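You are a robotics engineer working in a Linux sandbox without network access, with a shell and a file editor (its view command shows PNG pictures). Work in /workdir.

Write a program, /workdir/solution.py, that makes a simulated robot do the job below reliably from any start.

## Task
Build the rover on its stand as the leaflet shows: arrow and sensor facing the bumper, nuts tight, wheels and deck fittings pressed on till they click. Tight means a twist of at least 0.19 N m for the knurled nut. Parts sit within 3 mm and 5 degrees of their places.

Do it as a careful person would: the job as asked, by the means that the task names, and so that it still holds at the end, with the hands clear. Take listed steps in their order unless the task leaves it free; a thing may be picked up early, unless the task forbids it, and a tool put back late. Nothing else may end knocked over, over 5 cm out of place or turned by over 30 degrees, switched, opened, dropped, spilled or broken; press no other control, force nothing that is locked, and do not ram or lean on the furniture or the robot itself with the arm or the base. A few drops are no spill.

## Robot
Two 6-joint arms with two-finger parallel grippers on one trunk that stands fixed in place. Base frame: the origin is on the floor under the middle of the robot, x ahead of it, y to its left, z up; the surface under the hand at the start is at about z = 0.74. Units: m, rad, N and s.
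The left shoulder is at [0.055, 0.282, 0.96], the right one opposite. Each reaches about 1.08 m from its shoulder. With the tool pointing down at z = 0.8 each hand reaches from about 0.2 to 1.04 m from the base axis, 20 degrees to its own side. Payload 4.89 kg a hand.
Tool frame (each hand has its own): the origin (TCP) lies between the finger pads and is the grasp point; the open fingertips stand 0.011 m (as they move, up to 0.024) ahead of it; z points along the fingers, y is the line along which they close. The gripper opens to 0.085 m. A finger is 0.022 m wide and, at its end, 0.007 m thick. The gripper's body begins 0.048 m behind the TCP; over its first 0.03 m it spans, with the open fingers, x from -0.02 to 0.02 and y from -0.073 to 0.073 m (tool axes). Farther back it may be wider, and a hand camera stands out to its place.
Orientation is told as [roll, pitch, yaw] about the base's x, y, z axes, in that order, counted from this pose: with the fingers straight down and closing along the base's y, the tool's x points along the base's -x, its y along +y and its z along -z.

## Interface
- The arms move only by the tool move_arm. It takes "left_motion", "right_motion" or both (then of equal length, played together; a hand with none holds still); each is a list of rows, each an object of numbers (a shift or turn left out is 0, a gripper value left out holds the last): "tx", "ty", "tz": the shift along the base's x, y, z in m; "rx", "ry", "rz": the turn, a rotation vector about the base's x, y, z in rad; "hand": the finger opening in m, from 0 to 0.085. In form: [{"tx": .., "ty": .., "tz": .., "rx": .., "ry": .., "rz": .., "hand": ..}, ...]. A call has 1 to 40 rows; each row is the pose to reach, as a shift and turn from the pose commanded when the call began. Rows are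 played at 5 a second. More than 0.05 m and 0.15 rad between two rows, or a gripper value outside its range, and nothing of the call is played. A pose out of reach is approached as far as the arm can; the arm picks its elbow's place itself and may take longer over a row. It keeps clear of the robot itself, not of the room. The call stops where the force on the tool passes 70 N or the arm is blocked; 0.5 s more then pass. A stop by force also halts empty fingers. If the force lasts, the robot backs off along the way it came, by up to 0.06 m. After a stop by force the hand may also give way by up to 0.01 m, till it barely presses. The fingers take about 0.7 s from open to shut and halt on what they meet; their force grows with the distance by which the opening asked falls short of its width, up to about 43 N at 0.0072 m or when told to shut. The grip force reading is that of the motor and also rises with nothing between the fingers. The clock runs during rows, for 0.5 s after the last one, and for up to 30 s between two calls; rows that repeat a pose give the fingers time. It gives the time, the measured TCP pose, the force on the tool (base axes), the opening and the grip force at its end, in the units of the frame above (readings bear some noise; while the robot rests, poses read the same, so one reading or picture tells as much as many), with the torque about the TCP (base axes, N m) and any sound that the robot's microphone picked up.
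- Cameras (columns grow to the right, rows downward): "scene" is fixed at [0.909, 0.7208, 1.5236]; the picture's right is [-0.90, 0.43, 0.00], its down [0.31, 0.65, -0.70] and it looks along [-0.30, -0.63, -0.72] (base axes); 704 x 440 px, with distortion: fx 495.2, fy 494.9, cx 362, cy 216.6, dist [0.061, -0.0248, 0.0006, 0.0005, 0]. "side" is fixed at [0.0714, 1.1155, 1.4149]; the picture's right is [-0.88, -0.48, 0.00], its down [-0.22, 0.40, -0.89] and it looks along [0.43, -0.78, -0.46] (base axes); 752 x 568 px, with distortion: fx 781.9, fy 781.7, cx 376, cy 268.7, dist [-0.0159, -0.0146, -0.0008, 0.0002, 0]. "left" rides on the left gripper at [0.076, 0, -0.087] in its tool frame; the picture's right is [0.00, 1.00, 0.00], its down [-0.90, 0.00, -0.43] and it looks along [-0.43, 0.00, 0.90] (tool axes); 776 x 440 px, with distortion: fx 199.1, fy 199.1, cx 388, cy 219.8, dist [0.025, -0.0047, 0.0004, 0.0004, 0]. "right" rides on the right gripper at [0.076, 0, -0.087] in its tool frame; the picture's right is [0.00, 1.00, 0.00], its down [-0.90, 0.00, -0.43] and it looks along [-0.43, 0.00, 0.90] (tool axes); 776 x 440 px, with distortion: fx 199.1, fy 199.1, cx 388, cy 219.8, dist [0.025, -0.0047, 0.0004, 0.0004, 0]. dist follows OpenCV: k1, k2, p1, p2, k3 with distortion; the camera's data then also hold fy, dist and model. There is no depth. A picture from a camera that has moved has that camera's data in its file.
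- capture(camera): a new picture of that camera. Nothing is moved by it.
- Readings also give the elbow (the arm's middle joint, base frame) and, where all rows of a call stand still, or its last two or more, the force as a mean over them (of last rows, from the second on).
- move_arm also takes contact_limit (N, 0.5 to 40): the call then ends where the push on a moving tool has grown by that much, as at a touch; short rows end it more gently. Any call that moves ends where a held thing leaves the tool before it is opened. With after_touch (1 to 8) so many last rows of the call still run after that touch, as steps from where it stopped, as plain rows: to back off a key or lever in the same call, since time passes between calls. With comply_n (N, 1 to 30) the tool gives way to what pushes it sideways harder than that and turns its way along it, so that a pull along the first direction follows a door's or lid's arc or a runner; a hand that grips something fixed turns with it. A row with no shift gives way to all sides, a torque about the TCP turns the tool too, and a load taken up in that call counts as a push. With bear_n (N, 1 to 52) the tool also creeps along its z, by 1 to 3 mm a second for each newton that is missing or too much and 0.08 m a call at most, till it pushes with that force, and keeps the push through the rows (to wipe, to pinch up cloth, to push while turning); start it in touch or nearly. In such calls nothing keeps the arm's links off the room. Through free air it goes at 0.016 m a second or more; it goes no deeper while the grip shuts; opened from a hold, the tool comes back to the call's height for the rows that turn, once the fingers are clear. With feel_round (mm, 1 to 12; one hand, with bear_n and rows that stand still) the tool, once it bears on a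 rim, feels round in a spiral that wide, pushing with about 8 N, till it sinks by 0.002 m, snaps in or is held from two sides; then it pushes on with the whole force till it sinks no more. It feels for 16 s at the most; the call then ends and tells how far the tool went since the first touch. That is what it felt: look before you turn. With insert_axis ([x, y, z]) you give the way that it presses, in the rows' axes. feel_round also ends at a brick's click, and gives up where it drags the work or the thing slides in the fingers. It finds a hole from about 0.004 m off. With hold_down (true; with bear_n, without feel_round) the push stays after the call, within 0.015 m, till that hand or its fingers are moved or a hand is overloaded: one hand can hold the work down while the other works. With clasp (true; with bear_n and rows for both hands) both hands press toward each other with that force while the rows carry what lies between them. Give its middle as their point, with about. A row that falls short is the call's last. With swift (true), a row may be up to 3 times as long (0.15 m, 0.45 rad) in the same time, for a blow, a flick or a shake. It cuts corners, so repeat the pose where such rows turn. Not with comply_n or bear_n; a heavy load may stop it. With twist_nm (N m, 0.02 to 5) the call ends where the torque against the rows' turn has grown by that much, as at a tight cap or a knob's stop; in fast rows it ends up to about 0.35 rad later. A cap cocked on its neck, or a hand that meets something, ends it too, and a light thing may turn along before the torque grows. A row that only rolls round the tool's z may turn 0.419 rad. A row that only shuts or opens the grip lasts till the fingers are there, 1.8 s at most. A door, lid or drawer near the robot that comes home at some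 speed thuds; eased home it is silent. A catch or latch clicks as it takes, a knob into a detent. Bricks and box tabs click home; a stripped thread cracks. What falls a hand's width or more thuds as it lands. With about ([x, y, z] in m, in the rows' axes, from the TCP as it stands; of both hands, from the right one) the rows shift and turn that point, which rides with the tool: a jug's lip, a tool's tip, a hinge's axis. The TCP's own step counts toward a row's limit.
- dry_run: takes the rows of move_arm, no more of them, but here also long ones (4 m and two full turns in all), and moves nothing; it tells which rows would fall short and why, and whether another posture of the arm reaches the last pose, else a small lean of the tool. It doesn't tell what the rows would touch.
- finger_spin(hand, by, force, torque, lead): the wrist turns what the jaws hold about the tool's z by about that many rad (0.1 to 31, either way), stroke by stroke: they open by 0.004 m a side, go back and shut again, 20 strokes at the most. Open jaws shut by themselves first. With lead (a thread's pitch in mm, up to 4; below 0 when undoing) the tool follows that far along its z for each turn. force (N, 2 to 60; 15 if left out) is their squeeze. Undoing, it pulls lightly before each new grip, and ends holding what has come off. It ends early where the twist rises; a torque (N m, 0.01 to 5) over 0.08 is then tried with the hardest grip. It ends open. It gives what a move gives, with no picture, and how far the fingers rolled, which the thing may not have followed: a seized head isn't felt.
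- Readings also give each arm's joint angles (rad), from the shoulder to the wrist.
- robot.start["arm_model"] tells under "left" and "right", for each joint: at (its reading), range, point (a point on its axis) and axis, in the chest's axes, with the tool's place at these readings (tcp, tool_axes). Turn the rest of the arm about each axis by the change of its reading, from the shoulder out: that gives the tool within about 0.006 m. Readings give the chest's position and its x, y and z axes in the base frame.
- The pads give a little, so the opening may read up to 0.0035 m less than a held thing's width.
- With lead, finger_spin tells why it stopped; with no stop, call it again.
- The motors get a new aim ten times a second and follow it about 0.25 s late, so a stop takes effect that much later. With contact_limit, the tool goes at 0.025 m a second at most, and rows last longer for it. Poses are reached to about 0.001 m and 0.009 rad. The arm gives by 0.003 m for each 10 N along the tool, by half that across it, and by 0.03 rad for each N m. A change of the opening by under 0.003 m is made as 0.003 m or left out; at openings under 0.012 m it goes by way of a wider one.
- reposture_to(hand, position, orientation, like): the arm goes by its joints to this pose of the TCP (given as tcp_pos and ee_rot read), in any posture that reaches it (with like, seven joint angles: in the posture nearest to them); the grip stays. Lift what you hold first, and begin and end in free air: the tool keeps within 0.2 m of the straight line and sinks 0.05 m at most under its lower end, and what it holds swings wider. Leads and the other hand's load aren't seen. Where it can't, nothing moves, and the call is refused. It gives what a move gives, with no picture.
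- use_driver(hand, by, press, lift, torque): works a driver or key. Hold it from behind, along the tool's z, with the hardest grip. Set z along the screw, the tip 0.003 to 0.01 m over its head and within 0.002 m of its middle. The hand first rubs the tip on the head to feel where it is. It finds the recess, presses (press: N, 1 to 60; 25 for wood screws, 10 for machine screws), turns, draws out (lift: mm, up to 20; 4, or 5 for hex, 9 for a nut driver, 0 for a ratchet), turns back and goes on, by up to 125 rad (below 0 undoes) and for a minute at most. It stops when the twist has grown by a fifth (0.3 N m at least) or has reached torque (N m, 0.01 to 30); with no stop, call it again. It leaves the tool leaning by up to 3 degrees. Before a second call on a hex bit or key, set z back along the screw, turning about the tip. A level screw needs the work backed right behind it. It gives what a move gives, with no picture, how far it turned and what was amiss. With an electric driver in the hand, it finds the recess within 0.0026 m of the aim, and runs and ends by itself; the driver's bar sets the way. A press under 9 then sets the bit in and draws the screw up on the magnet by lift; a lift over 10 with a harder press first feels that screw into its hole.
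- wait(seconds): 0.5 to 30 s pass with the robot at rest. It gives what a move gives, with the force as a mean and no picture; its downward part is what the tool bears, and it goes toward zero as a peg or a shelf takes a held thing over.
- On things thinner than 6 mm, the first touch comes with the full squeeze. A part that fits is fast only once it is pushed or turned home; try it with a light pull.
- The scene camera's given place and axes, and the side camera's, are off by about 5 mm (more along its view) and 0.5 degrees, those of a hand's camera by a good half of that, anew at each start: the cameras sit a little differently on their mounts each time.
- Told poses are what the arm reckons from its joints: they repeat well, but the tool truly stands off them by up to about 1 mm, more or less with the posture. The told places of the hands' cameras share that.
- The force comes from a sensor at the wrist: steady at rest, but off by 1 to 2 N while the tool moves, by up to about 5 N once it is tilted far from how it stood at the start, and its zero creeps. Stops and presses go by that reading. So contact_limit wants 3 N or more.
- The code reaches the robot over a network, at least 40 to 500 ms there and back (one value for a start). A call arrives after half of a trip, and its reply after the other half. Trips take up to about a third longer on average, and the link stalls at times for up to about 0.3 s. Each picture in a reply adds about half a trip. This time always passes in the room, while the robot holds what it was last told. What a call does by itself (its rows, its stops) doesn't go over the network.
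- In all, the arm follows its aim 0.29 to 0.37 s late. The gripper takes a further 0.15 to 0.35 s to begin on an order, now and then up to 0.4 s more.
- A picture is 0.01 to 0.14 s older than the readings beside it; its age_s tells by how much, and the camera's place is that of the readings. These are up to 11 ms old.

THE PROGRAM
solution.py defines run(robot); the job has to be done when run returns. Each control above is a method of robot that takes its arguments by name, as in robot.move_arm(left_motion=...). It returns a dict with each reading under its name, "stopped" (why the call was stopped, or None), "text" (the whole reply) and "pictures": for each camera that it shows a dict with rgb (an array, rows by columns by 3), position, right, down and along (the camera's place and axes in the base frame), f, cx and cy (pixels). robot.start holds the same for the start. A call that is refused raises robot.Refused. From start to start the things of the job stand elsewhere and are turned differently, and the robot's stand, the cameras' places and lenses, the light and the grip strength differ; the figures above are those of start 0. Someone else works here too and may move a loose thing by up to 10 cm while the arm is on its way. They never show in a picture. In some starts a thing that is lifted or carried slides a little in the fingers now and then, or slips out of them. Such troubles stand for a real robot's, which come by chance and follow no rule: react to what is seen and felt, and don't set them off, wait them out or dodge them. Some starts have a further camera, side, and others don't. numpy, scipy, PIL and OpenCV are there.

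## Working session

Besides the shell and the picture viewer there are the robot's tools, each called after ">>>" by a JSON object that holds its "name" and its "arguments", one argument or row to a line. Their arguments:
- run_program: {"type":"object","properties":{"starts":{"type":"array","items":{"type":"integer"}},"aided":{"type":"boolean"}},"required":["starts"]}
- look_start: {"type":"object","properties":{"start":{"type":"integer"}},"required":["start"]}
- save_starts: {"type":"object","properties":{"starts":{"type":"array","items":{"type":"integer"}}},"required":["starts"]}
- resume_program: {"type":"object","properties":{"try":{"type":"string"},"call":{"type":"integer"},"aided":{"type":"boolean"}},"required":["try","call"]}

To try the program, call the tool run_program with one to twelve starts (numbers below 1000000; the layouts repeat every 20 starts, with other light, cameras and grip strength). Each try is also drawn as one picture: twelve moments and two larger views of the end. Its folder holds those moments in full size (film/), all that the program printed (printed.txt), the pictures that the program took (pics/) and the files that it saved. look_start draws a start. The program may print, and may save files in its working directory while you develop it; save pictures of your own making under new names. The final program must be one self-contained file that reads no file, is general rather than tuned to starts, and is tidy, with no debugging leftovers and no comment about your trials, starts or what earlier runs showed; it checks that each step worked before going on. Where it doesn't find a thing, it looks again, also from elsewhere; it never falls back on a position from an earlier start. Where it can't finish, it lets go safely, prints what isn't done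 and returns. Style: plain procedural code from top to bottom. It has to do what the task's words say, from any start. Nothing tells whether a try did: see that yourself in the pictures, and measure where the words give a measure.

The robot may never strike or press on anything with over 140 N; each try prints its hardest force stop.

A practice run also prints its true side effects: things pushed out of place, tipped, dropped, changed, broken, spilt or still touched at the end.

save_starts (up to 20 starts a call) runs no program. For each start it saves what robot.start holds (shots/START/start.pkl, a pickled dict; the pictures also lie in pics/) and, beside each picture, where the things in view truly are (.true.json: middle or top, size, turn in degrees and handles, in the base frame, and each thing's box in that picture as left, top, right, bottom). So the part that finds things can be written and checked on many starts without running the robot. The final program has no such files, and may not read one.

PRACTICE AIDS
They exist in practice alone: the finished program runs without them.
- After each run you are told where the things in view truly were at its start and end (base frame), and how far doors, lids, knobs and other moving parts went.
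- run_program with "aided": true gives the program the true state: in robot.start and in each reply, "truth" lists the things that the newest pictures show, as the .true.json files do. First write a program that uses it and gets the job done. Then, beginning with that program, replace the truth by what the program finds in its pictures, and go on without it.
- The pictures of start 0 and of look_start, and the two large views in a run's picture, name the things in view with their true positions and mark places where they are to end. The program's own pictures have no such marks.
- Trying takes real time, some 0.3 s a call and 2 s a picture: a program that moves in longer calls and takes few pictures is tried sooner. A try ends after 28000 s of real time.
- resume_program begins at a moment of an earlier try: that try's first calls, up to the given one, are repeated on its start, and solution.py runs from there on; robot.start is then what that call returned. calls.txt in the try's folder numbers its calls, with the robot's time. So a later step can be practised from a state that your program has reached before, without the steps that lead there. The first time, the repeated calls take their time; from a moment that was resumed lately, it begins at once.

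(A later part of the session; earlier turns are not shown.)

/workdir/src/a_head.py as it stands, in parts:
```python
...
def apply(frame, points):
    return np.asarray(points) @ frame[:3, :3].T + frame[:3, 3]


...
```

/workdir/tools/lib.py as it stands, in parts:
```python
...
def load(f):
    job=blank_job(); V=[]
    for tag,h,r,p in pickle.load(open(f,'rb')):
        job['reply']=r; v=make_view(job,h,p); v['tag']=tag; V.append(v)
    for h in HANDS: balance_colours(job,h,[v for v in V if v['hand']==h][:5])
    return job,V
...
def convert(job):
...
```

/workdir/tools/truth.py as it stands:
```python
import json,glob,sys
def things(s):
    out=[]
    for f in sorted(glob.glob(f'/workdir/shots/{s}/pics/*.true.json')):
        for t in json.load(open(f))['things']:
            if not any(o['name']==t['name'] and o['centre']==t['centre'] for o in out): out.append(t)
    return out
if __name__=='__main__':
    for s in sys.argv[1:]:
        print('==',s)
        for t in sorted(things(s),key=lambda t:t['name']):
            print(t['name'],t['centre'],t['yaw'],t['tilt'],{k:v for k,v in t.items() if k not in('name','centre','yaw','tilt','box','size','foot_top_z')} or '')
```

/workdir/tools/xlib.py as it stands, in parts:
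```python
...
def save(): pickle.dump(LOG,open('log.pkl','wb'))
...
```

```bash
cd /workdir; python3 -c "
from PIL import Image
import glob
fs=['799_left','800_right','819_right','821_right','823_right','764_right']
ims=[Image.open(f'runs/028_start400/pics/{f}.png').convert('RGB') for f in fs]
W,H=ims[0].size
out=Image.new('RGB',(W*2,H*3))
for i,im in enumerate(ims): out.paste(im,((i%2)*W,(i//2)*H))
out.save('tmp/chk400.png')
"; sed -n 1740,1936p solution.py
```

```text
FRUITLESS_SEARCH = 4


def leaflet_steps():
    """The steps in their order: most put a kind of part into a seat in the chassis's frame, on a carrier step's part."""
    def step(name, kind=None, at=(0, 0, 0), side=1, carrier=None, wheels=()):
        return {"name": name, "kind": kind, "seat": pose(np.array(at) * MM, Z * np.pi * (side < 0)), "carrier": carrier,
                "wheels": wheels, "part": None, "done": False, "tries": 0}

    ends, motors, wheels = {"front": -1, "rear": 1}, [], []
    for end, x in ends.items():
        for hand, y in HANDS.items():
            motors.append(step(f"{end} {hand} motor", "motor", (x * 53.5, y * 52.4, 13.3), y))
            wheels.append(step(f"{end} {hand} wheel", "wheel", (x * 53.5, y * 68.7, 13.3), y, motors[-1]))
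        wheels.append(step(f"pressing the {end} wheels home", wheels=wheels[-2:]))
    deck = step("deck", "deck", (0, 0, 35))
    nuts = [step(end + " nut", "nut", (x * 78, 0, 42.5)) for end, x in ends.items()]
    fittings = [step(kind, kind, (x, y, 35), carrier=deck) for kind, (x, y) in FITTINGS.items()]
    return [*motors, step("battery", "battery", (0, 0, 12.4)), deck, *nuts, *wheels, *fittings]


def seat_of(job, step):
    carrier = step["carrier"]
    return (carrier["part"]["pose"] @ inverse(carrier["seat"]) if carrier else job["chassis"]["pose"]) @ step["seat"]


def is_seated(job, step, part, slack):
    seat = seat_of(job, step)
    error = step_between(seat, nearest_twin(step["kind"], part["pose"], seat))
    return length(error[:3]) < slack and length(error[3:]) < slack / 0.03


def looks_seated(job, hand, step, part, slack, felt_home):
    """Whether a part is seen to sit in its seat; in doubt it is looked at from further directions.

    For a part that was felt or heard to go home, it is enough that the views agree with that.
    """
    views = []
    for _ in range(2):
        views += look_round(job, hand, part, 3, rays=[centre_of(part) - camera_pose(job, view)[:3, 3] for view in views])
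        follow_rover(job, views)
        for thorough in (False, True) if felt_home else (True,):
            if refit(job, part, views, thorough) and is_seated(job, step, part, slack):
                return True
    return False


def seat_stance(job, hand, step, goal):
    """The tool's pose with the held part in its seat, and the way in which the part goes in."""
    seat = nearest_twin(step["kind"], seat_of(job, step), goal)
    return seat @ inverse(job[hand]["grip"]), -seat_of(job, step)[:3, 1 if step["kind"] == "wheel" else 2]


def enter(job, hand, kind, tool, way):
    """Lead the held part along its way into the seat, feeling for it if need be. Returns how far short it stays."""
    arm, left_short = job[hand], INSERTIONS[kind][0] * MM
    beyond = -left_short if kind == "wheel" else 1.5 * MM
    short = approach(job, hand, shifted(tool, way * beyond), way, 0.022) - beyond
    if left_short + 1.5 * MM < short < 0.02:
        short = ease_in(job, hand, shifted(tool, -way * left_short), way, 5 if kind == "wheel" else 8) + left_short
    if INSERTIONS[kind][1] * MM < short < 0.02 and kind != "wheel" and grips(job, hand, arm["width"]):
        call(job, "move_arm", **{hand + "_motion": [{}, {}]}, bear_n=8, feel_round=3, insert_axis=way.tolist())
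        arm["aim"] = read_tool(job, hand)
        short = (tool[:3, 3] - arm["aim"][:3, 3]) @ way
    return short


def make_fast(job, hand, step, clicks):
    """Tighten the held part or press it home, if its kind needs that now. Returns whether that went well."""
    if step["kind"] == "nut":
        return tighten(job, hand)
    return step["kind"] not in FITTINGS or press_home(job, {hand: -seat_of(job, step)[:3, 2]}, clicks)


def insert(job, hand, step, goal):
    """Carry the held part to its seat, bring it in and make it fast; goal is the twin of the seat that the grasp is for."""
    arm, kind, clicks = job[hand], step["kind"], job["clicks"] + 1
    for _ in range(4):
        if not still_holds(job, hand):
            break
        tool, way = seat_stance(job, hand, step, goal)
        if not travel(job, hand, shifted(tool, -way * HOVER)):
            job["failed stances"].append(tool)
            continue
        if not line_up(job, hand, step["carrier"] and step["carrier"]["part"]) or not still_holds(job, hand):
            continue
        tool, way = seat_stance(job, hand, step, goal)
        off_axis = length(arm["grip"][:2, 3]) > 1.5 * MM or arm["grip"][2, 2] > -0.998
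        if clearance(job["things"], [tool], arm["width"])[0] < -MM or kind == "nut" and off_axis:
            break
        move(job, hand, shifted(tool, -way * HOVER))
        short = enter(job, hand, kind, tool, way)
        is_in = short < INSERTIONS[kind][1] * MM + MM and length(np.cross(arm["aim"][:3, 3] - tool[:3, 3], way)) < 5 * MM
        if is_in and grips(job, hand, arm["width"]) and make_fast(job, hand, step, clicks):
            return True
        slide(job, hand, shifted(arm["aim"], -way * (HOVER - short)), 3 * MM, contact_limit=8)
    return False


def install(job, step, plan):
    """Mount the gripped part and look whether it sits right.

    A part that is in its seat already is lifted only if it proves loose, or it might take the rover along.
    """
    hand, part, kind = plan["hand"], plan["part"], step["kind"]
    slack = INSERTIONS[kind][2] * MM
    is_home = is_seated(job, step, part, slack) and make_fast(job, hand, step, job["clicks"] + 1)
    if is_home or lift(job, hand) and insert(job, hand, step, plan["goal"]):
        let_go(job, hand, plan["width"])
        if looks_seated(job, hand, step, part, slack, kind == "nut" or kind in FITTINGS):
            part["pose"] = nearest_twin(kind, part["pose"], seat_of(job, step))
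            step.update(part=part, done=True)


def mount(job, step):
    """One move that brings a step's part from wherever it lies to its seat, or nearer to it."""
    seat = seat_of(job, step)
    search_bench(job, step["kind"])
    if not loose_parts(job, step["kind"]):
        step["tries"] += FRUITLESS_SEARCH
        return
    part = min(loose_parts(job, step["kind"]), key=lambda part: length(centre_of(part) - seat[:3, 3]))
    views = examine(job, hand_for(job, centre_of(part)), part)
    plan = views and plan_move(job, part, seat)
    if views and not plan:
        find_anew(job, part)
    if plan and (plan["part"] is not part or plan["hand"] != views[0]["hand"]):
        views = examine(job, plan["hand"], plan["part"])
    if not plan or not views:
        return
    if not grip(job, plan, views):
        plan["part"]["misses"] += 1
    elif plan["to seat"]:
        install(job, step, plan)
    elif lift(job, plan["hand"]):
        lay_down(job, plan["hand"], plan["goal"])
    put_aside(job, plan["hand"])


def press_wheels(job, step):
    """Press two opposite wheels home at once, so that the pushes cancel and the stand stays put."""
    ways, width, clicks = {}, 2 * PINCHES["wheel"][0][1][0] * MM, step.setdefault("clicks", job["clicks"] + 2)
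    park(job, "right")
    for hand, wheel in zip(HANDS, step["wheels"]):
        ways[hand] = -seat_of(job, wheel)[:3, 1]
        goal = upright(wheel["part"]["pose"][:3, 3] + Z * (fingertip(width) - 8 * MM), np.arctan2(ways[hand][1], ways[hand][0]))
        if travel(job, hand, goal @ BACK_OFF, width + SPREAD):
            job[hand]["width"] = width
            if approach(job, hand, goal, -Z, 6 * MM) < 2.5 * MM:
                set_fingers(job, hand, 0)
    step["done"] = felt_home = all(grips(job, hand, width) for hand in HANDS) and press_home(job, ways, clicks)
    for hand in HANDS:
        set_fingers(job, hand, width + SPREAD)
    for hand in HANDS:
        let_go(job, hand, width)
        park(job, hand)
    for hand, wheel in zip(HANDS, step["wheels"]):
        if felt_home:
            wheel["part"]["pose"] = seat_of(job, wheel)
        if not looks_seated(job, hand, wheel, wheel["part"], 3 * MM, felt_home):
            step["done"] = False
            if not is_seated(job, wheel, wheel["part"], 0.01) or seems_gone(job, wheel["part"], look_round(job, hand, wheel["part"], 1)):
                wheel.update(part=None, done=False)
        park(job, hand)


def build(job):
    """Work at the first step that is not done, as long as there is one and its tries last."""
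    while (step := next((step for step in job["steps"] if not step["done"]), None)) and step["tries"] < MOST_TRIES:
        step["tries"] += 1
        if step["wheels"]:
            press_wheels(job, step)
        else:
            mount(job, step)


def start_job(robot):
    job = {"robot": robot, "reply": robot.start, "random": np.random.default_rng(0), "clicks": 0,
           "failed stances": [], "least room": 0.0, "things": [], "chassis": None, "steps": leaflet_steps()}
    for hand in HANDS:
        model = {key: np.array(value, float) for key, value in robot.start["arm_model"][hand].items()}
        job[hand] = {"model": dict(model, chest=np.array(robot.start["chest position"])), "aim": read_tool(job, hand),
                     "mount": np.eye(4), "shift": np.zeros(3), "offsets": [], "balance": np.ones(3, np.float32), "held": None}
    return job


def run(robot):
    job = start_job(robot)
    if survey(job):
        build(job)
    else:
        print("The chassis was not found.")
    for hand in HANDS:
        put_aside(job, hand)
        park(job, hand)
    undone = [step["name"] for step in job["steps"] if not step["done"]]
    print("Not done: " + ", ".join(undone) if undone else "The rover is built.")
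```

View /workdir/tmp/chk400.png

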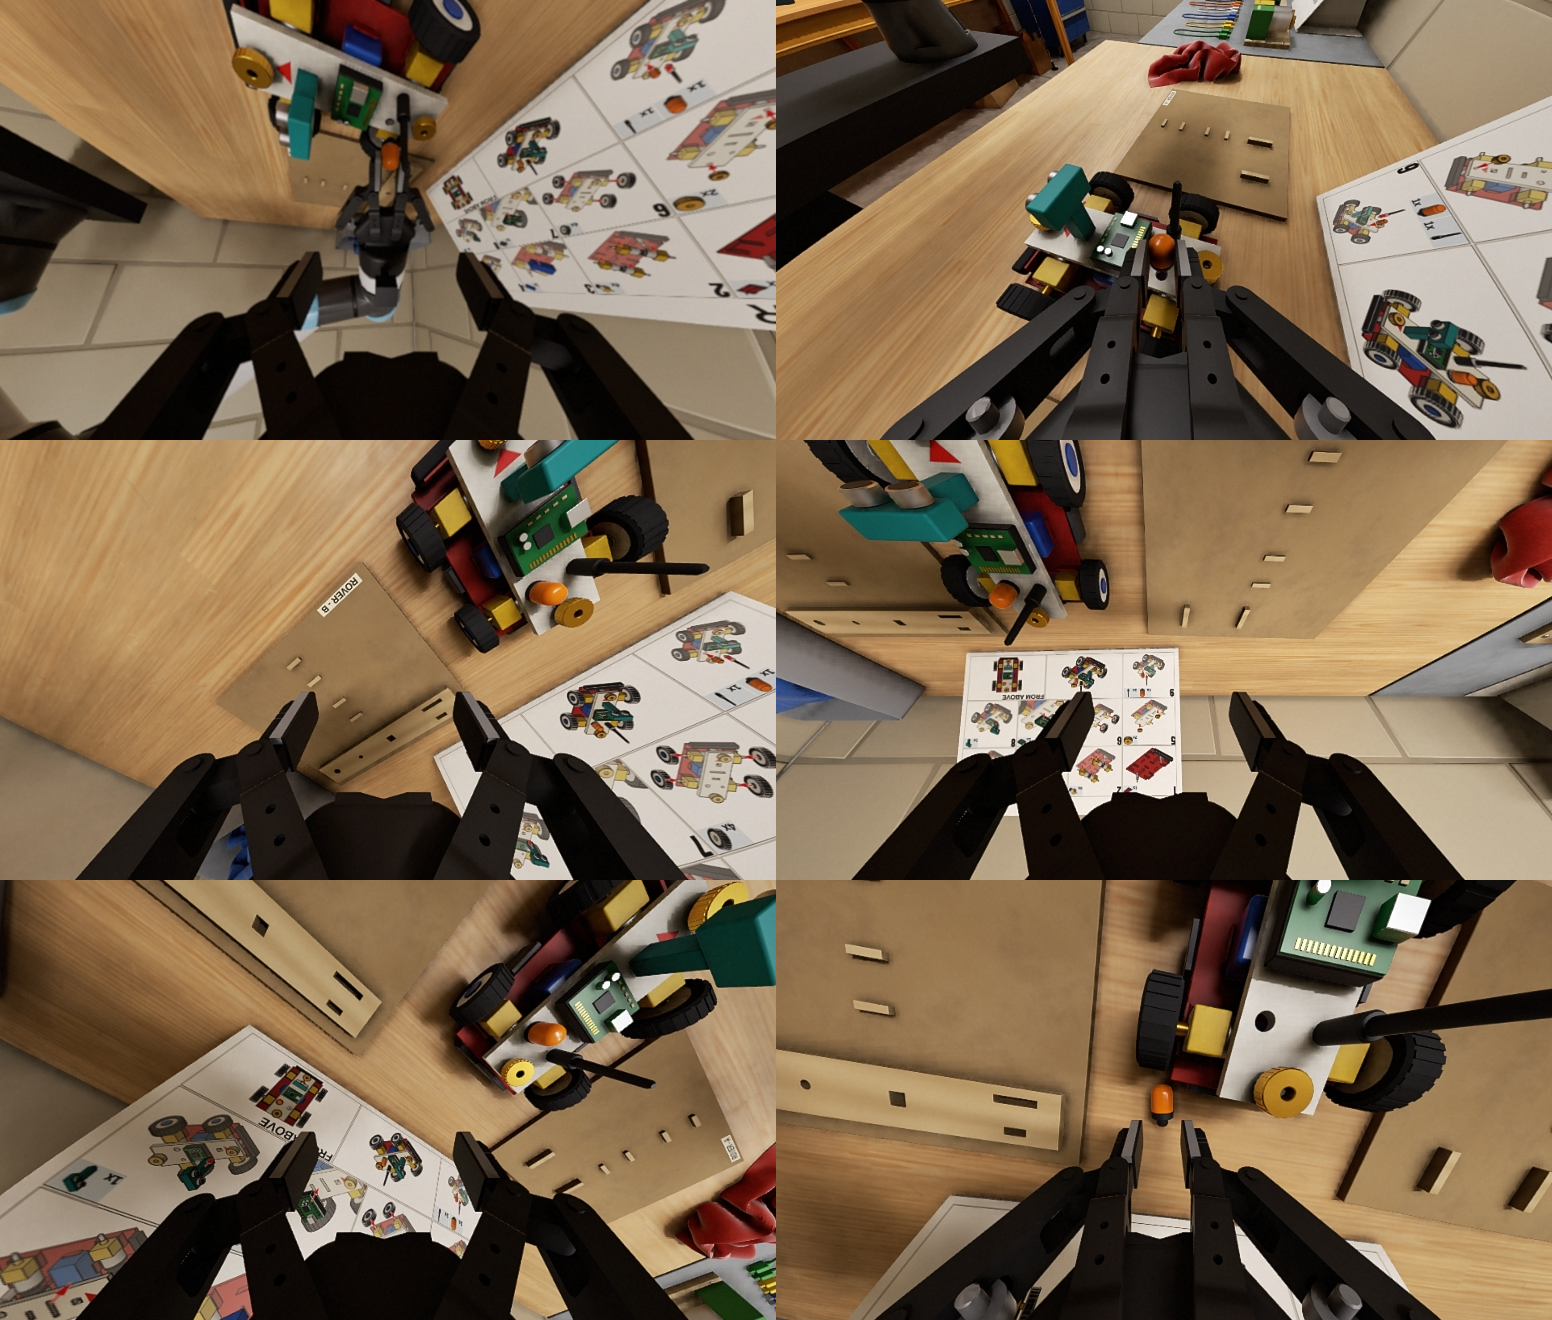

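```bash
cd /workdir; ls runs/028_start400/pics/*.png | tail -32 | xargs -n1 basename | tr '\n' ' '; python3 -c "
from PIL import Image, ImageDraw
import glob,os
fs=sorted(glob.glob('runs/028_start400/pics/*.png'))[-26:-5]
ims=[Image.open(f).convert('RGB').resize((517,293)) for f in fs]
W,H=ims[0].size
out=Image.new('RGB',(W*3,H*7))
for i,(f,im) in enumerate(zip(fs,ims)):
    ImageDraw.Draw(im).text((4,4),os.path.basename(f),fill=(255,255,0)); out.paste(im,((i%3)*W,(i//3)*H))
out.save('tmp/chk400b.png')
"; sed -n 660,727p runs/028_start400/calls.txt | tr '\n' ';'
```

```text
659_right.png 661_right.png 664_right.png 667_right.png 670_right.png 681_left.png 682_right.png 702_right.png 705_right.png 707_right.png 709_right.png 711_right.png 713_right.png 716_right.png 727_left.png 728_right.png 749_right.png 751_right.png 753_right.png 756_right.png 758_right.png 760_right.png 764_right.png 780_right.png 782_right.png 784_right.png 787_right.png 799_left.png 800_right.png 819_right.png 821_right.png 823_right.png 660 1600.2 s capture;661 1601.5 s move_arm;662 1604.1 s move_arm;663 1606.1 s move_arm;664 1607.5 s move_arm;665 1609.4 s move_arm;666 1610.4 s move_arm;667 1611.8 s move_arm;668 1614.2 s move_arm;669 1615.2 s move_arm;670 1618.6 s move_arm;671 1618.8 s capture;672 1619.0 s capture;673 1622.3 s move_arm;674 1625.6 s move_arm;675 1627.0 s move_arm;676 1631.6 s move_arm;677 1632.8 s move_arm;678 1634.0 s move_arm;679 1635.2 s move_arm;680 1636.4 s move_arm;681 1637.6 s move_arm;682 1638.8 s move_arm;683 1640.0 s move_arm;684 1641.2 s move_arm;685 1642.4 s move_arm;686 1643.6 s move_arm;687 1644.8 s move_arm;688 1646.2 s move_arm;689 1648.2 s move_arm;690 1649.9 s move_arm;691 1651.6 s move_arm;692 1652.6 s move_arm;693 1652.8 s capture;694 1655.1 s move_arm;695 1655.3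 s capture;696 1657.0 s move_arm;697 1657.2 s capture;698 1662.4 s move_arm;699 1662.6 s capture;700 1665.5 s move_arm;701 1665.7 s capture;702 1667.4 s move_arm;703 1667.5 s capture;704 1698.6 s move_arm;705 1701.3 s move_arm;706 1702.5 s move_arm;707 1702.6 s capture;708 1704.1 s move_arm;709 1706.7 s move_arm;710 1708.7 s move_arm;711 1710.2 s move_arm;712 1712.4 s move_arm;713 1713.4 s move_arm;714 1715.2 s move_arm;715 1717.4 s move_arm;716 1718.8 s move_arm;717 1720.6 s move_arm;718 1724.0 s move_arm;719 1725.4 s move_arm;720 1727.4 s move_arm;721 1728.7 s move_arm;722 1730.3 s move_arm;723 1730.5 s capture;724 1732.8 s move_arm;725 1733.0 s capture;726 1734.7 s move_arm;727 1734.8 s capture;
```

View /workdir/tmp/chk400b.png

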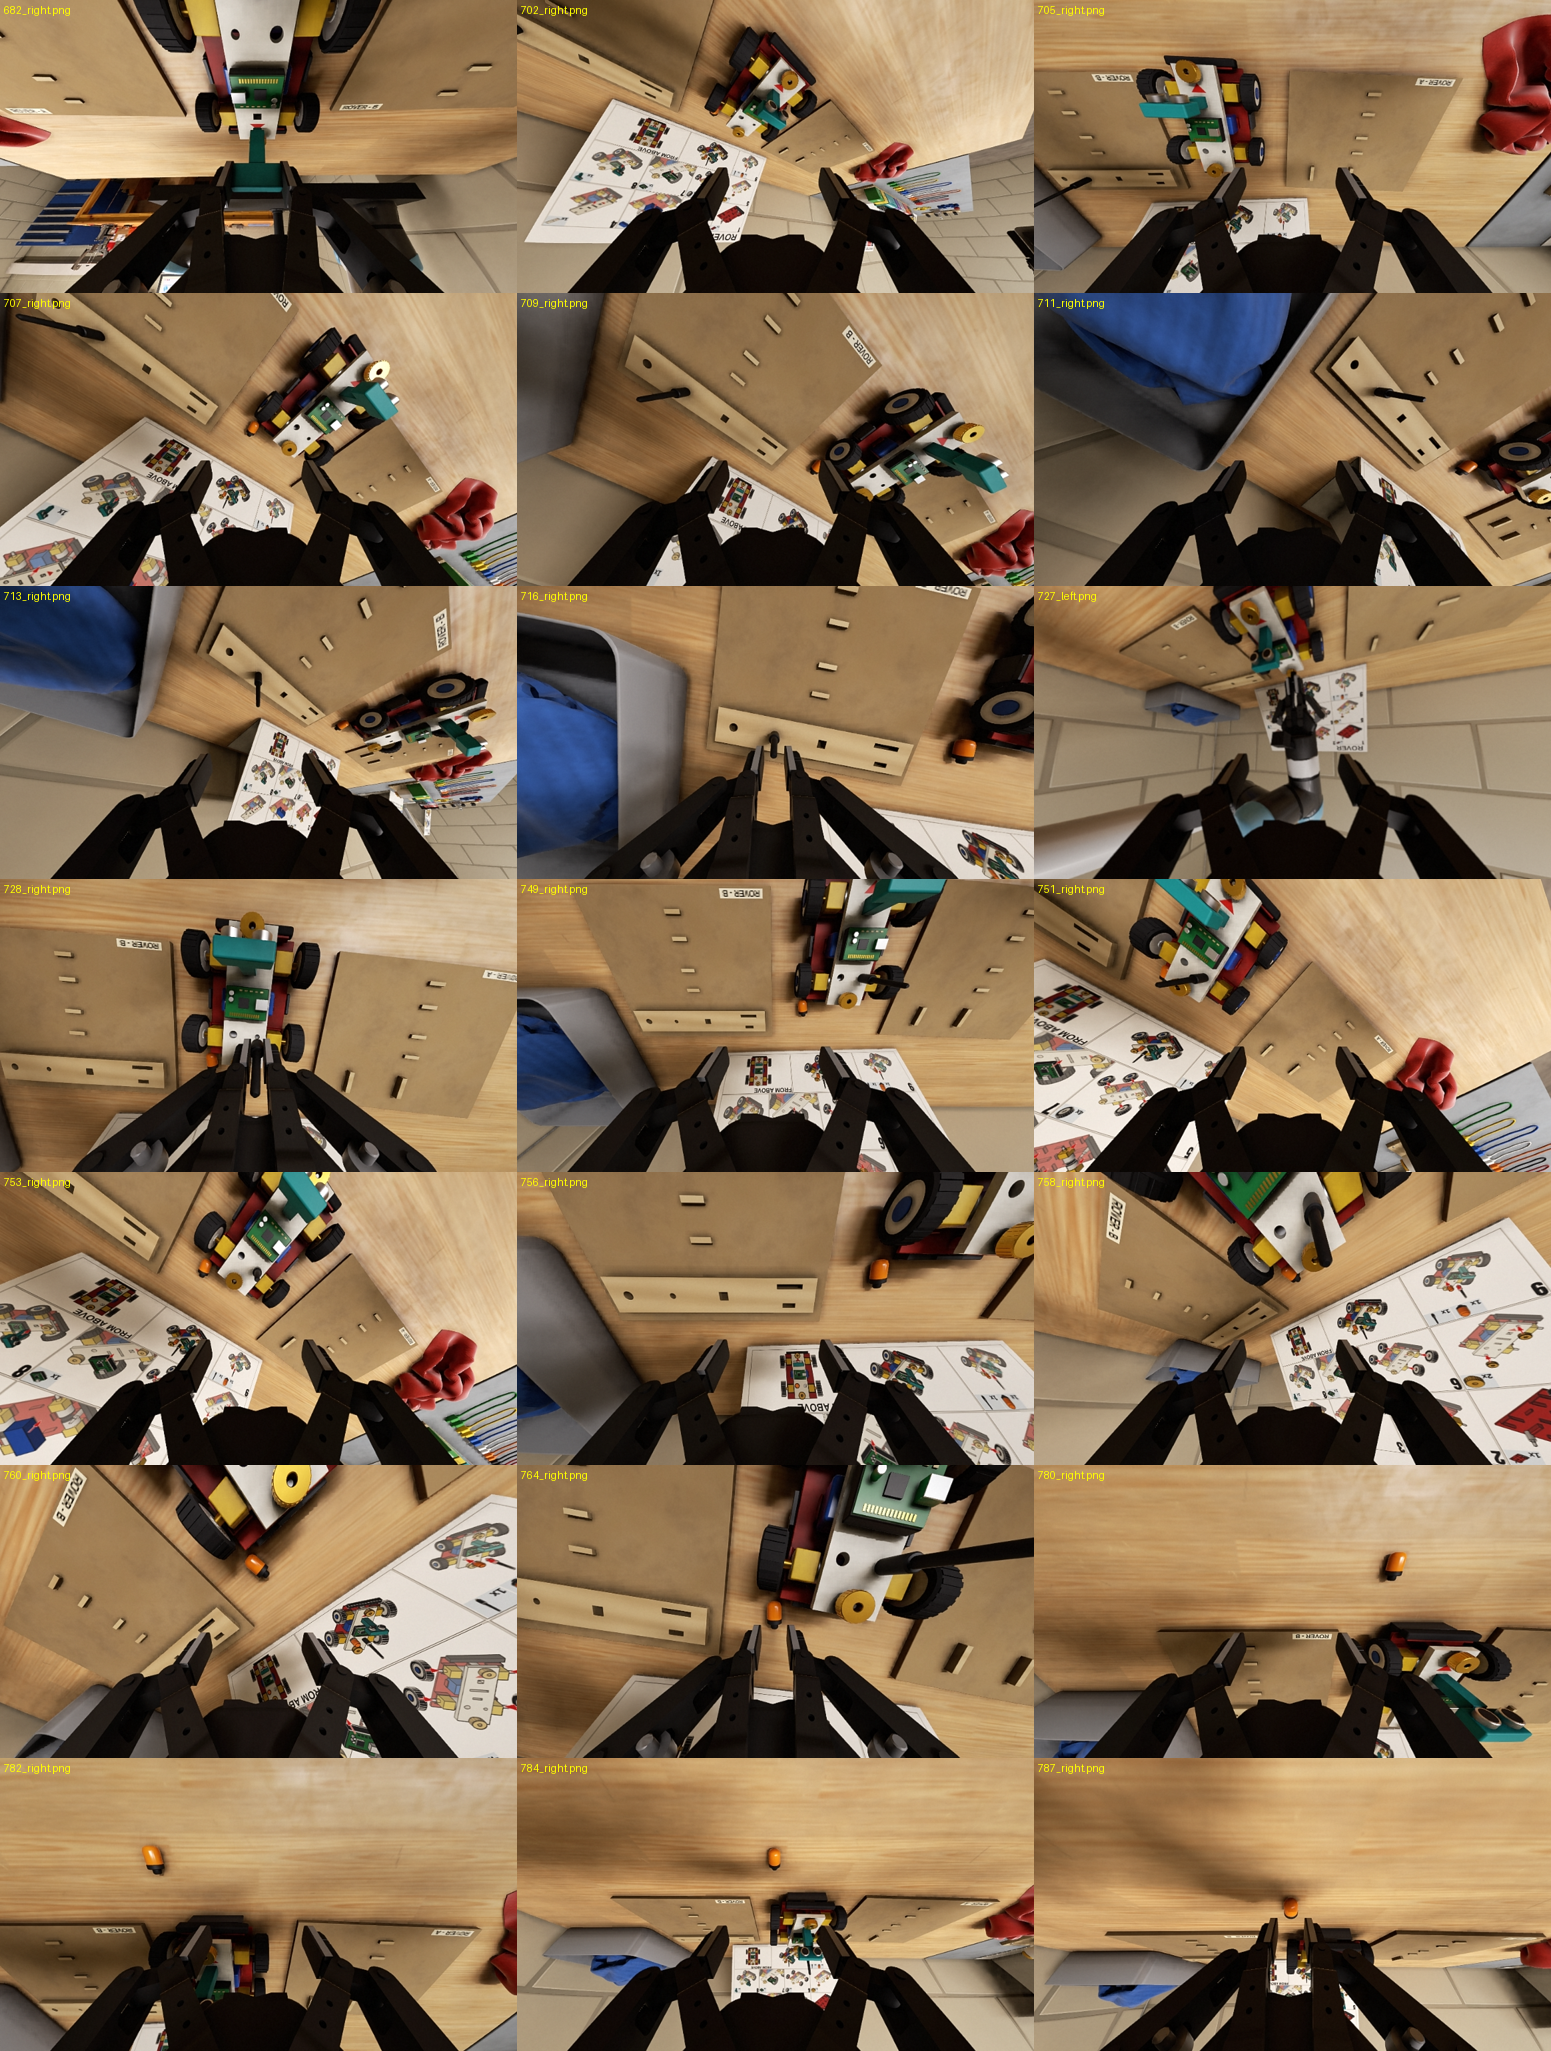

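```bash
cd /workdir; cat tools/lib.py | head -80; cat runs/028_start400/pics/728_right.json; grep -n '"wheel"' solution.py | head
```

```text
"""offline: load the program's sources and logs"""
import sys,pickle,glob,time; sys.path.insert(0,'/workdir/tools')
for _f in sorted(glob.glob('/workdir/src/[a-z]_*.py')): exec(compile(open(_f).read(),_f,'exec'))
import truth
np.set_printoptions(suppress=True,linewidth=200,precision=2)
NAMES={'battery pack':'battery','controller board':'board','gear motor':'motor','knurled nut':'nut','range sensor':'sensor','rover wheel':'wheel','signal beacon':'beacon','stub antenna':'antenna','top deck':'deck'}
def blank_job():
    job={'random':np.random.default_rng(0),'clicks':0}
    for h in HANDS: job[h]={'mount':np.eye(4),'shift':np.zeros(3),'balance':np.ones(3,np.float32),'offset':np.zeros(3)}
    return job
def load(f):
    job=blank_job(); V=[]
    for tag,h,r,p in pickle.load(open(f,'rb')):
        job['reply']=r; v=make_view(job,h,p); v['tag']=tag; V.append(v)
    for h in HANDS: balance_colours(job,h,[v for v in V if v['hand']==h][:5])
    return job,V
def overlay(job,thing,v,others=(),size=300,dots=True):
    C=camera_pose(job,v); sh=thing['shape']; U=project(v,apply(inverse(C)@thing['pose'],sh['corners']))
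    c=(U.min(0)+U.max(0))/2; s=size/(np.ptp(U,axis=0).max()+16)
    M=np.array([[s,0,size/2-s*c[0]],[0,s,size/2-s*c[1]]]); im=cv2.warpAffine(v['lens']['rgb'],M,(size,size),flags=cv2.INTER_CUBIC)
    im=(255*(im/255.)**0.8).astype(np.uint8)
    e=visible_edges(job,thing,v,list(others))
    if len(e['chosen']) and dots:
        t=edge_errors(job,thing,v,e,1.5); u=project(v,apply(inverse(C),t['points']))
        for p,f,x in zip((u-c)*s+size/2,t['found'],t['expected']): cv2.circle(im,(int(p[0]*8),int(p[1]*8)),9,(0,255,0) if f>0.4 else (255,0,255) if x>0 else (0,200,255),-1,cv2.LINE_AA,3)
    return np.ascontiguousarray(im[::-1,::-1])
def sheet(ims,n,f='/workdir/tmp/a.png'):
    ims=list(ims); ims+=[np.zeros_like(ims[0])]*(-len(ims)%n)
    cv2.imwrite(f,np.vstack([np.hstack(ims[i:i+n]) for i in range(0,len(ims),n)])[:,:,::-1])
def label(im,t): cv2.putText(im,t,(3,13),0,0.45,(255,255,0),1,cv2.LINE_AA); return im
def show(T): return f"{T[:3,3]*1000} {Rotation.from_matrix(T[:3,:3]).as_euler('xyz',degrees=True)}"
PAL={"floor":(190,160,110),"black":(45,45,45),"grey":(130,130,135),"white":(235,235,235),"steel":(190,190,200),"red":(190,30,40),"yellow":(220,190,30),"brass":(170,120,20),"orange":(240,120,10),"green":(20,130,50),"teal":(0,140,140),"blue":(30,70,180)}
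def render(things,target,az,el,half=0.12,size=400):
    d=-np.array([np.cos(el)*np.cos(az),np.cos(el)*np.sin(az),np.sin(el)]); r=unit(np.cross(d,Z)); u=np.cross(r,d); eye=target-d*0.6
    g=np.linspace(-half,half,size); ways=(d*0.6+r*g[None,:,None]-u*g[:,None,None]).reshape(-1,3)
    R=[nearest_hit([t for t in things if t.get('kind')!='walls'],eye,w) for w in np.array_split(ways,16)]; reach,col=(np.concatenate(c) for c in zip(*R))
    tab=(TABLE-eye[2])/ways[:,2]; rgb=np.array(list(PAL.values()),float)[col]; rgb[reach>tab]=(215,185,135); reach=np.minimum(reach,tab)
    P=(eye+ways*reach[:,None]).reshape(size,size,3); n=unit(np.cross(np.gradient(P,axis=0),np.gradient(P,axis=1)))
    return np.ascontiguousarray(np.uint8(np.clip(rgb.reshape(size,size,3)*(0.55+0.5*np.abs(n@unit(np.array([.3,.5,.8]))))[...,None],0,255)))
def tilt(T): return f"({np.degrees(np.arctan2(-T[1,0],-T[0,0])):.0f},{np.degrees(angle(T[:3,2],-Z)):.0f})"
def restore(f):
    job = pickle.load(open(f, "rb"))
    for t in job["things"] + [job[h]["held"] for h in HANDS if job[h]["held"]]: t["shape"] = SHAPES[t["kind"]]
    return job
def state(run, call): return convert(restore(glob.glob(f'/workdir/runs/{run}/state_{call:04d}_*.pkl')[0]))
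def pl(r,job):
    if not r: return None
    oth=without(job['things'],r['part'])
    return f"{r['hand']} {r['part']['kind']} {'seat' if r['to seat'] else 'REST'} cost {r['cost']:.2f} w {r['width']*1000:.0f} pick {tilt(r['start']@r['grasp'])} room {clearance(oth,[r['start']@r['grasp']],r['width']+SPREAD)*1000} place {tilt(r['goal']@r['grasp'])} room {clearance(oth,[r['goal']@r['grasp']],r['width']+SPREAD)*1000} grip {inverse(r['grasp'])[:3,3]*1000} up {r['goal'][2,:3]}"
def convert(job):
    for t in job["things"]: t.setdefault("misses",0)
    if "done" in job["steps"][0]: return job
    old={s["name"]:s for s in job["steps"]}; job["steps"]=leaflet_steps()
    for s in job["steps"]:
        if s["wheels"]: s["done"]=bool(old[s["wheels"][1]["name"]].get("pressed"))
        else: s["part"]=old[s["name"]]["part"]; s["done"]=s["part"] is not None
    for t in job["things"]: t.setdefault("times laid",0)
    return job
def views(run, job, first, last):
    V=pickle.load(open(f'/workdir/runs/{run}/views.pkl','rb')); files=sorted(glob.glob(f'/workdir/runs/{run}/pics/*.png'),key=lambda f:int(f.split('/')[-1].split('_')[0]))
    files=[f for f in files if int(f.split('/')[-1].split('_')[0])>0]; out=[]
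    for v,f in zip(V,files):
        if first<=v['call']<=last:
            rgb=cv2.imread(f)[:,:,::-1].copy(); v['lens']['rgb']=rgb; v['image']=cv2.GaussianBlur(rgb,(0,0),0.6); v['balance']=job[v['hand']]['balance']; v['file']=f; out.append(v)
    return out
def crop(job,v,point,half=0.06,size=300):
    C=camera_pose(job,v); p=apply(inverse(C),np.array(point)); c=project(v,p); s=size/(2*half*v['lens']['f']/p[2])
    im=cv2.warpAffine(v['lens']['rgb'],np.array([[s,0,size/2-s*c[0]],[0,s,size/2-s*c[1]]]),(size,size),flags=cv2.INTER_CUBIC)
    return np.ascontiguousarray((255*(im/255.)**0.8).astype(np.uint8)[::-1,::-1])
{"position": [0.6494, 0.1036, 0.9667], "right": [-0.0733, 0.9973, -0.0023], "down": [0.9804, 0.0724, 0.1831], "along": [0.1828, 0.0111, -0.9831], "f": 199.1, "cx": 388.0, "cy": 219.8, "fy": 199.1, "dist": [0.025, -0.0047, 0.0004, 0.0004, 0], "model": "radial", "age_s": 0.053}269:    "wheel": make_shape([rod("black", 27.85, (-8.3, 8.3), axis=1), rod("white", 18.8, (-8.8, 8.8), axis=1),
292:SYMMETRY = {"motor": (Y, 4), "battery": (Z, 2), "wheel": (Y, 360), "nut": (Z, 360), "antenna": (Z, 360), "beacon": (Z, 360)}
698:    "wheel": ("black", 0.03, [Z, Y, -Y], 0.6),
1087:PART_COUNTS = {"deck": 1, "motor": 4, "wheel": 4, "battery": 1, "sensor": 1, "board": 1, "beacon": 1, "nut": 2, "antenna": 1}
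1150:        for kind, inset in (("motor", 0), ("wheel", 0.0855)):
1182:        add_parts(job, views + high_views, ("deck", "motor", "wheel"))
1301:    "wheel": [((0, 0, 0), (27.85, 8, 0), 0)],
1735:INSERTIONS = {"motor": (0, 3, 2.5), "battery": (0, 2.5, 2.5), "deck": (0, 1.5, 2.5), "nut": (7, 8, 4.5), "wheel": (3, 6, 10),
1753:            wheels.append(step(f"{end} {hand} wheel", "wheel", (x * 53.5, y * 68.7, 13.3), y, motors[-1]))
1790:    return seat @ inverse(job[hand]["grip"]), -seat_of(job, step)[:3, 1 if step["kind"] == "wheel" else 2]
```

```bash
cd /workdir; cat > tmp/wheel400.py <<'E'
import json,numpy as np,cv2
from scipy.spatial.transform import Rotation as R
c=np.array([0.706,0.159,0.779])
rows=[]
for yaw in (-2,-9):
    ims=[]
    for f in ['682_right','728_right','749_right','751_right','753_right','821_right']:
        j=json.load(open(f'runs/028_start400/pics/{f}.json')); im=cv2.imread(f'runs/028_start400/pics/{f}.png')
        A=np.array([j['right'],j['down'],j['along']]); K=np.array([[j['f'],0,j['cx']],[0,j['fy'],j['cy']],[0,0,1]])
        pr=lambda P: cv2.projectPoints((P-j['position'])@A.T,np.zeros(3),np.zeros(3),K,np.array(j['dist'],float))[0][:,0]
        u0=pr(c[None])[0]; z=((c-j['position'])@A.T)[2]; S=260; s=S/(0.1*j['f']/z)
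        crop=cv2.warpAffine(im,np.array([[s,0,S/2-s*u0[0]],[0,s,S/2-s*u0[1]]]),(S,S),flags=cv2.INTER_CUBIC)
        crop=(255*(crop/255.)**0.65).astype(np.uint8)
        t=np.linspace(0,2*np.pi,48)
        for y in (-0.0083,0.0083):
            P=R.from_euler('z',yaw,degrees=True).apply(np.c_[0.02785*np.cos(t),np.full_like(t,y),0.02785*np.sin(t)])+c
            for p in (pr(P)-u0)*s+S/2: cv2.circle(crop,(int(p[0]*8),int(p[1]*8)),8,(0,255,0) if yaw==-2 else (255,0,255),-1,cv2.LINE_AA,3)
        cv2.putText(crop,f'{f} {yaw}',(3,13),0,0.45,(0,255,255),1)
        ims.append(crop)
    rows.append(np.hstack(ims))
cv2.imwrite('tmp/wheel400.png',np.vstack(rows))
E
python3 tmp/wheel400.py
```

```text
(no output)
```

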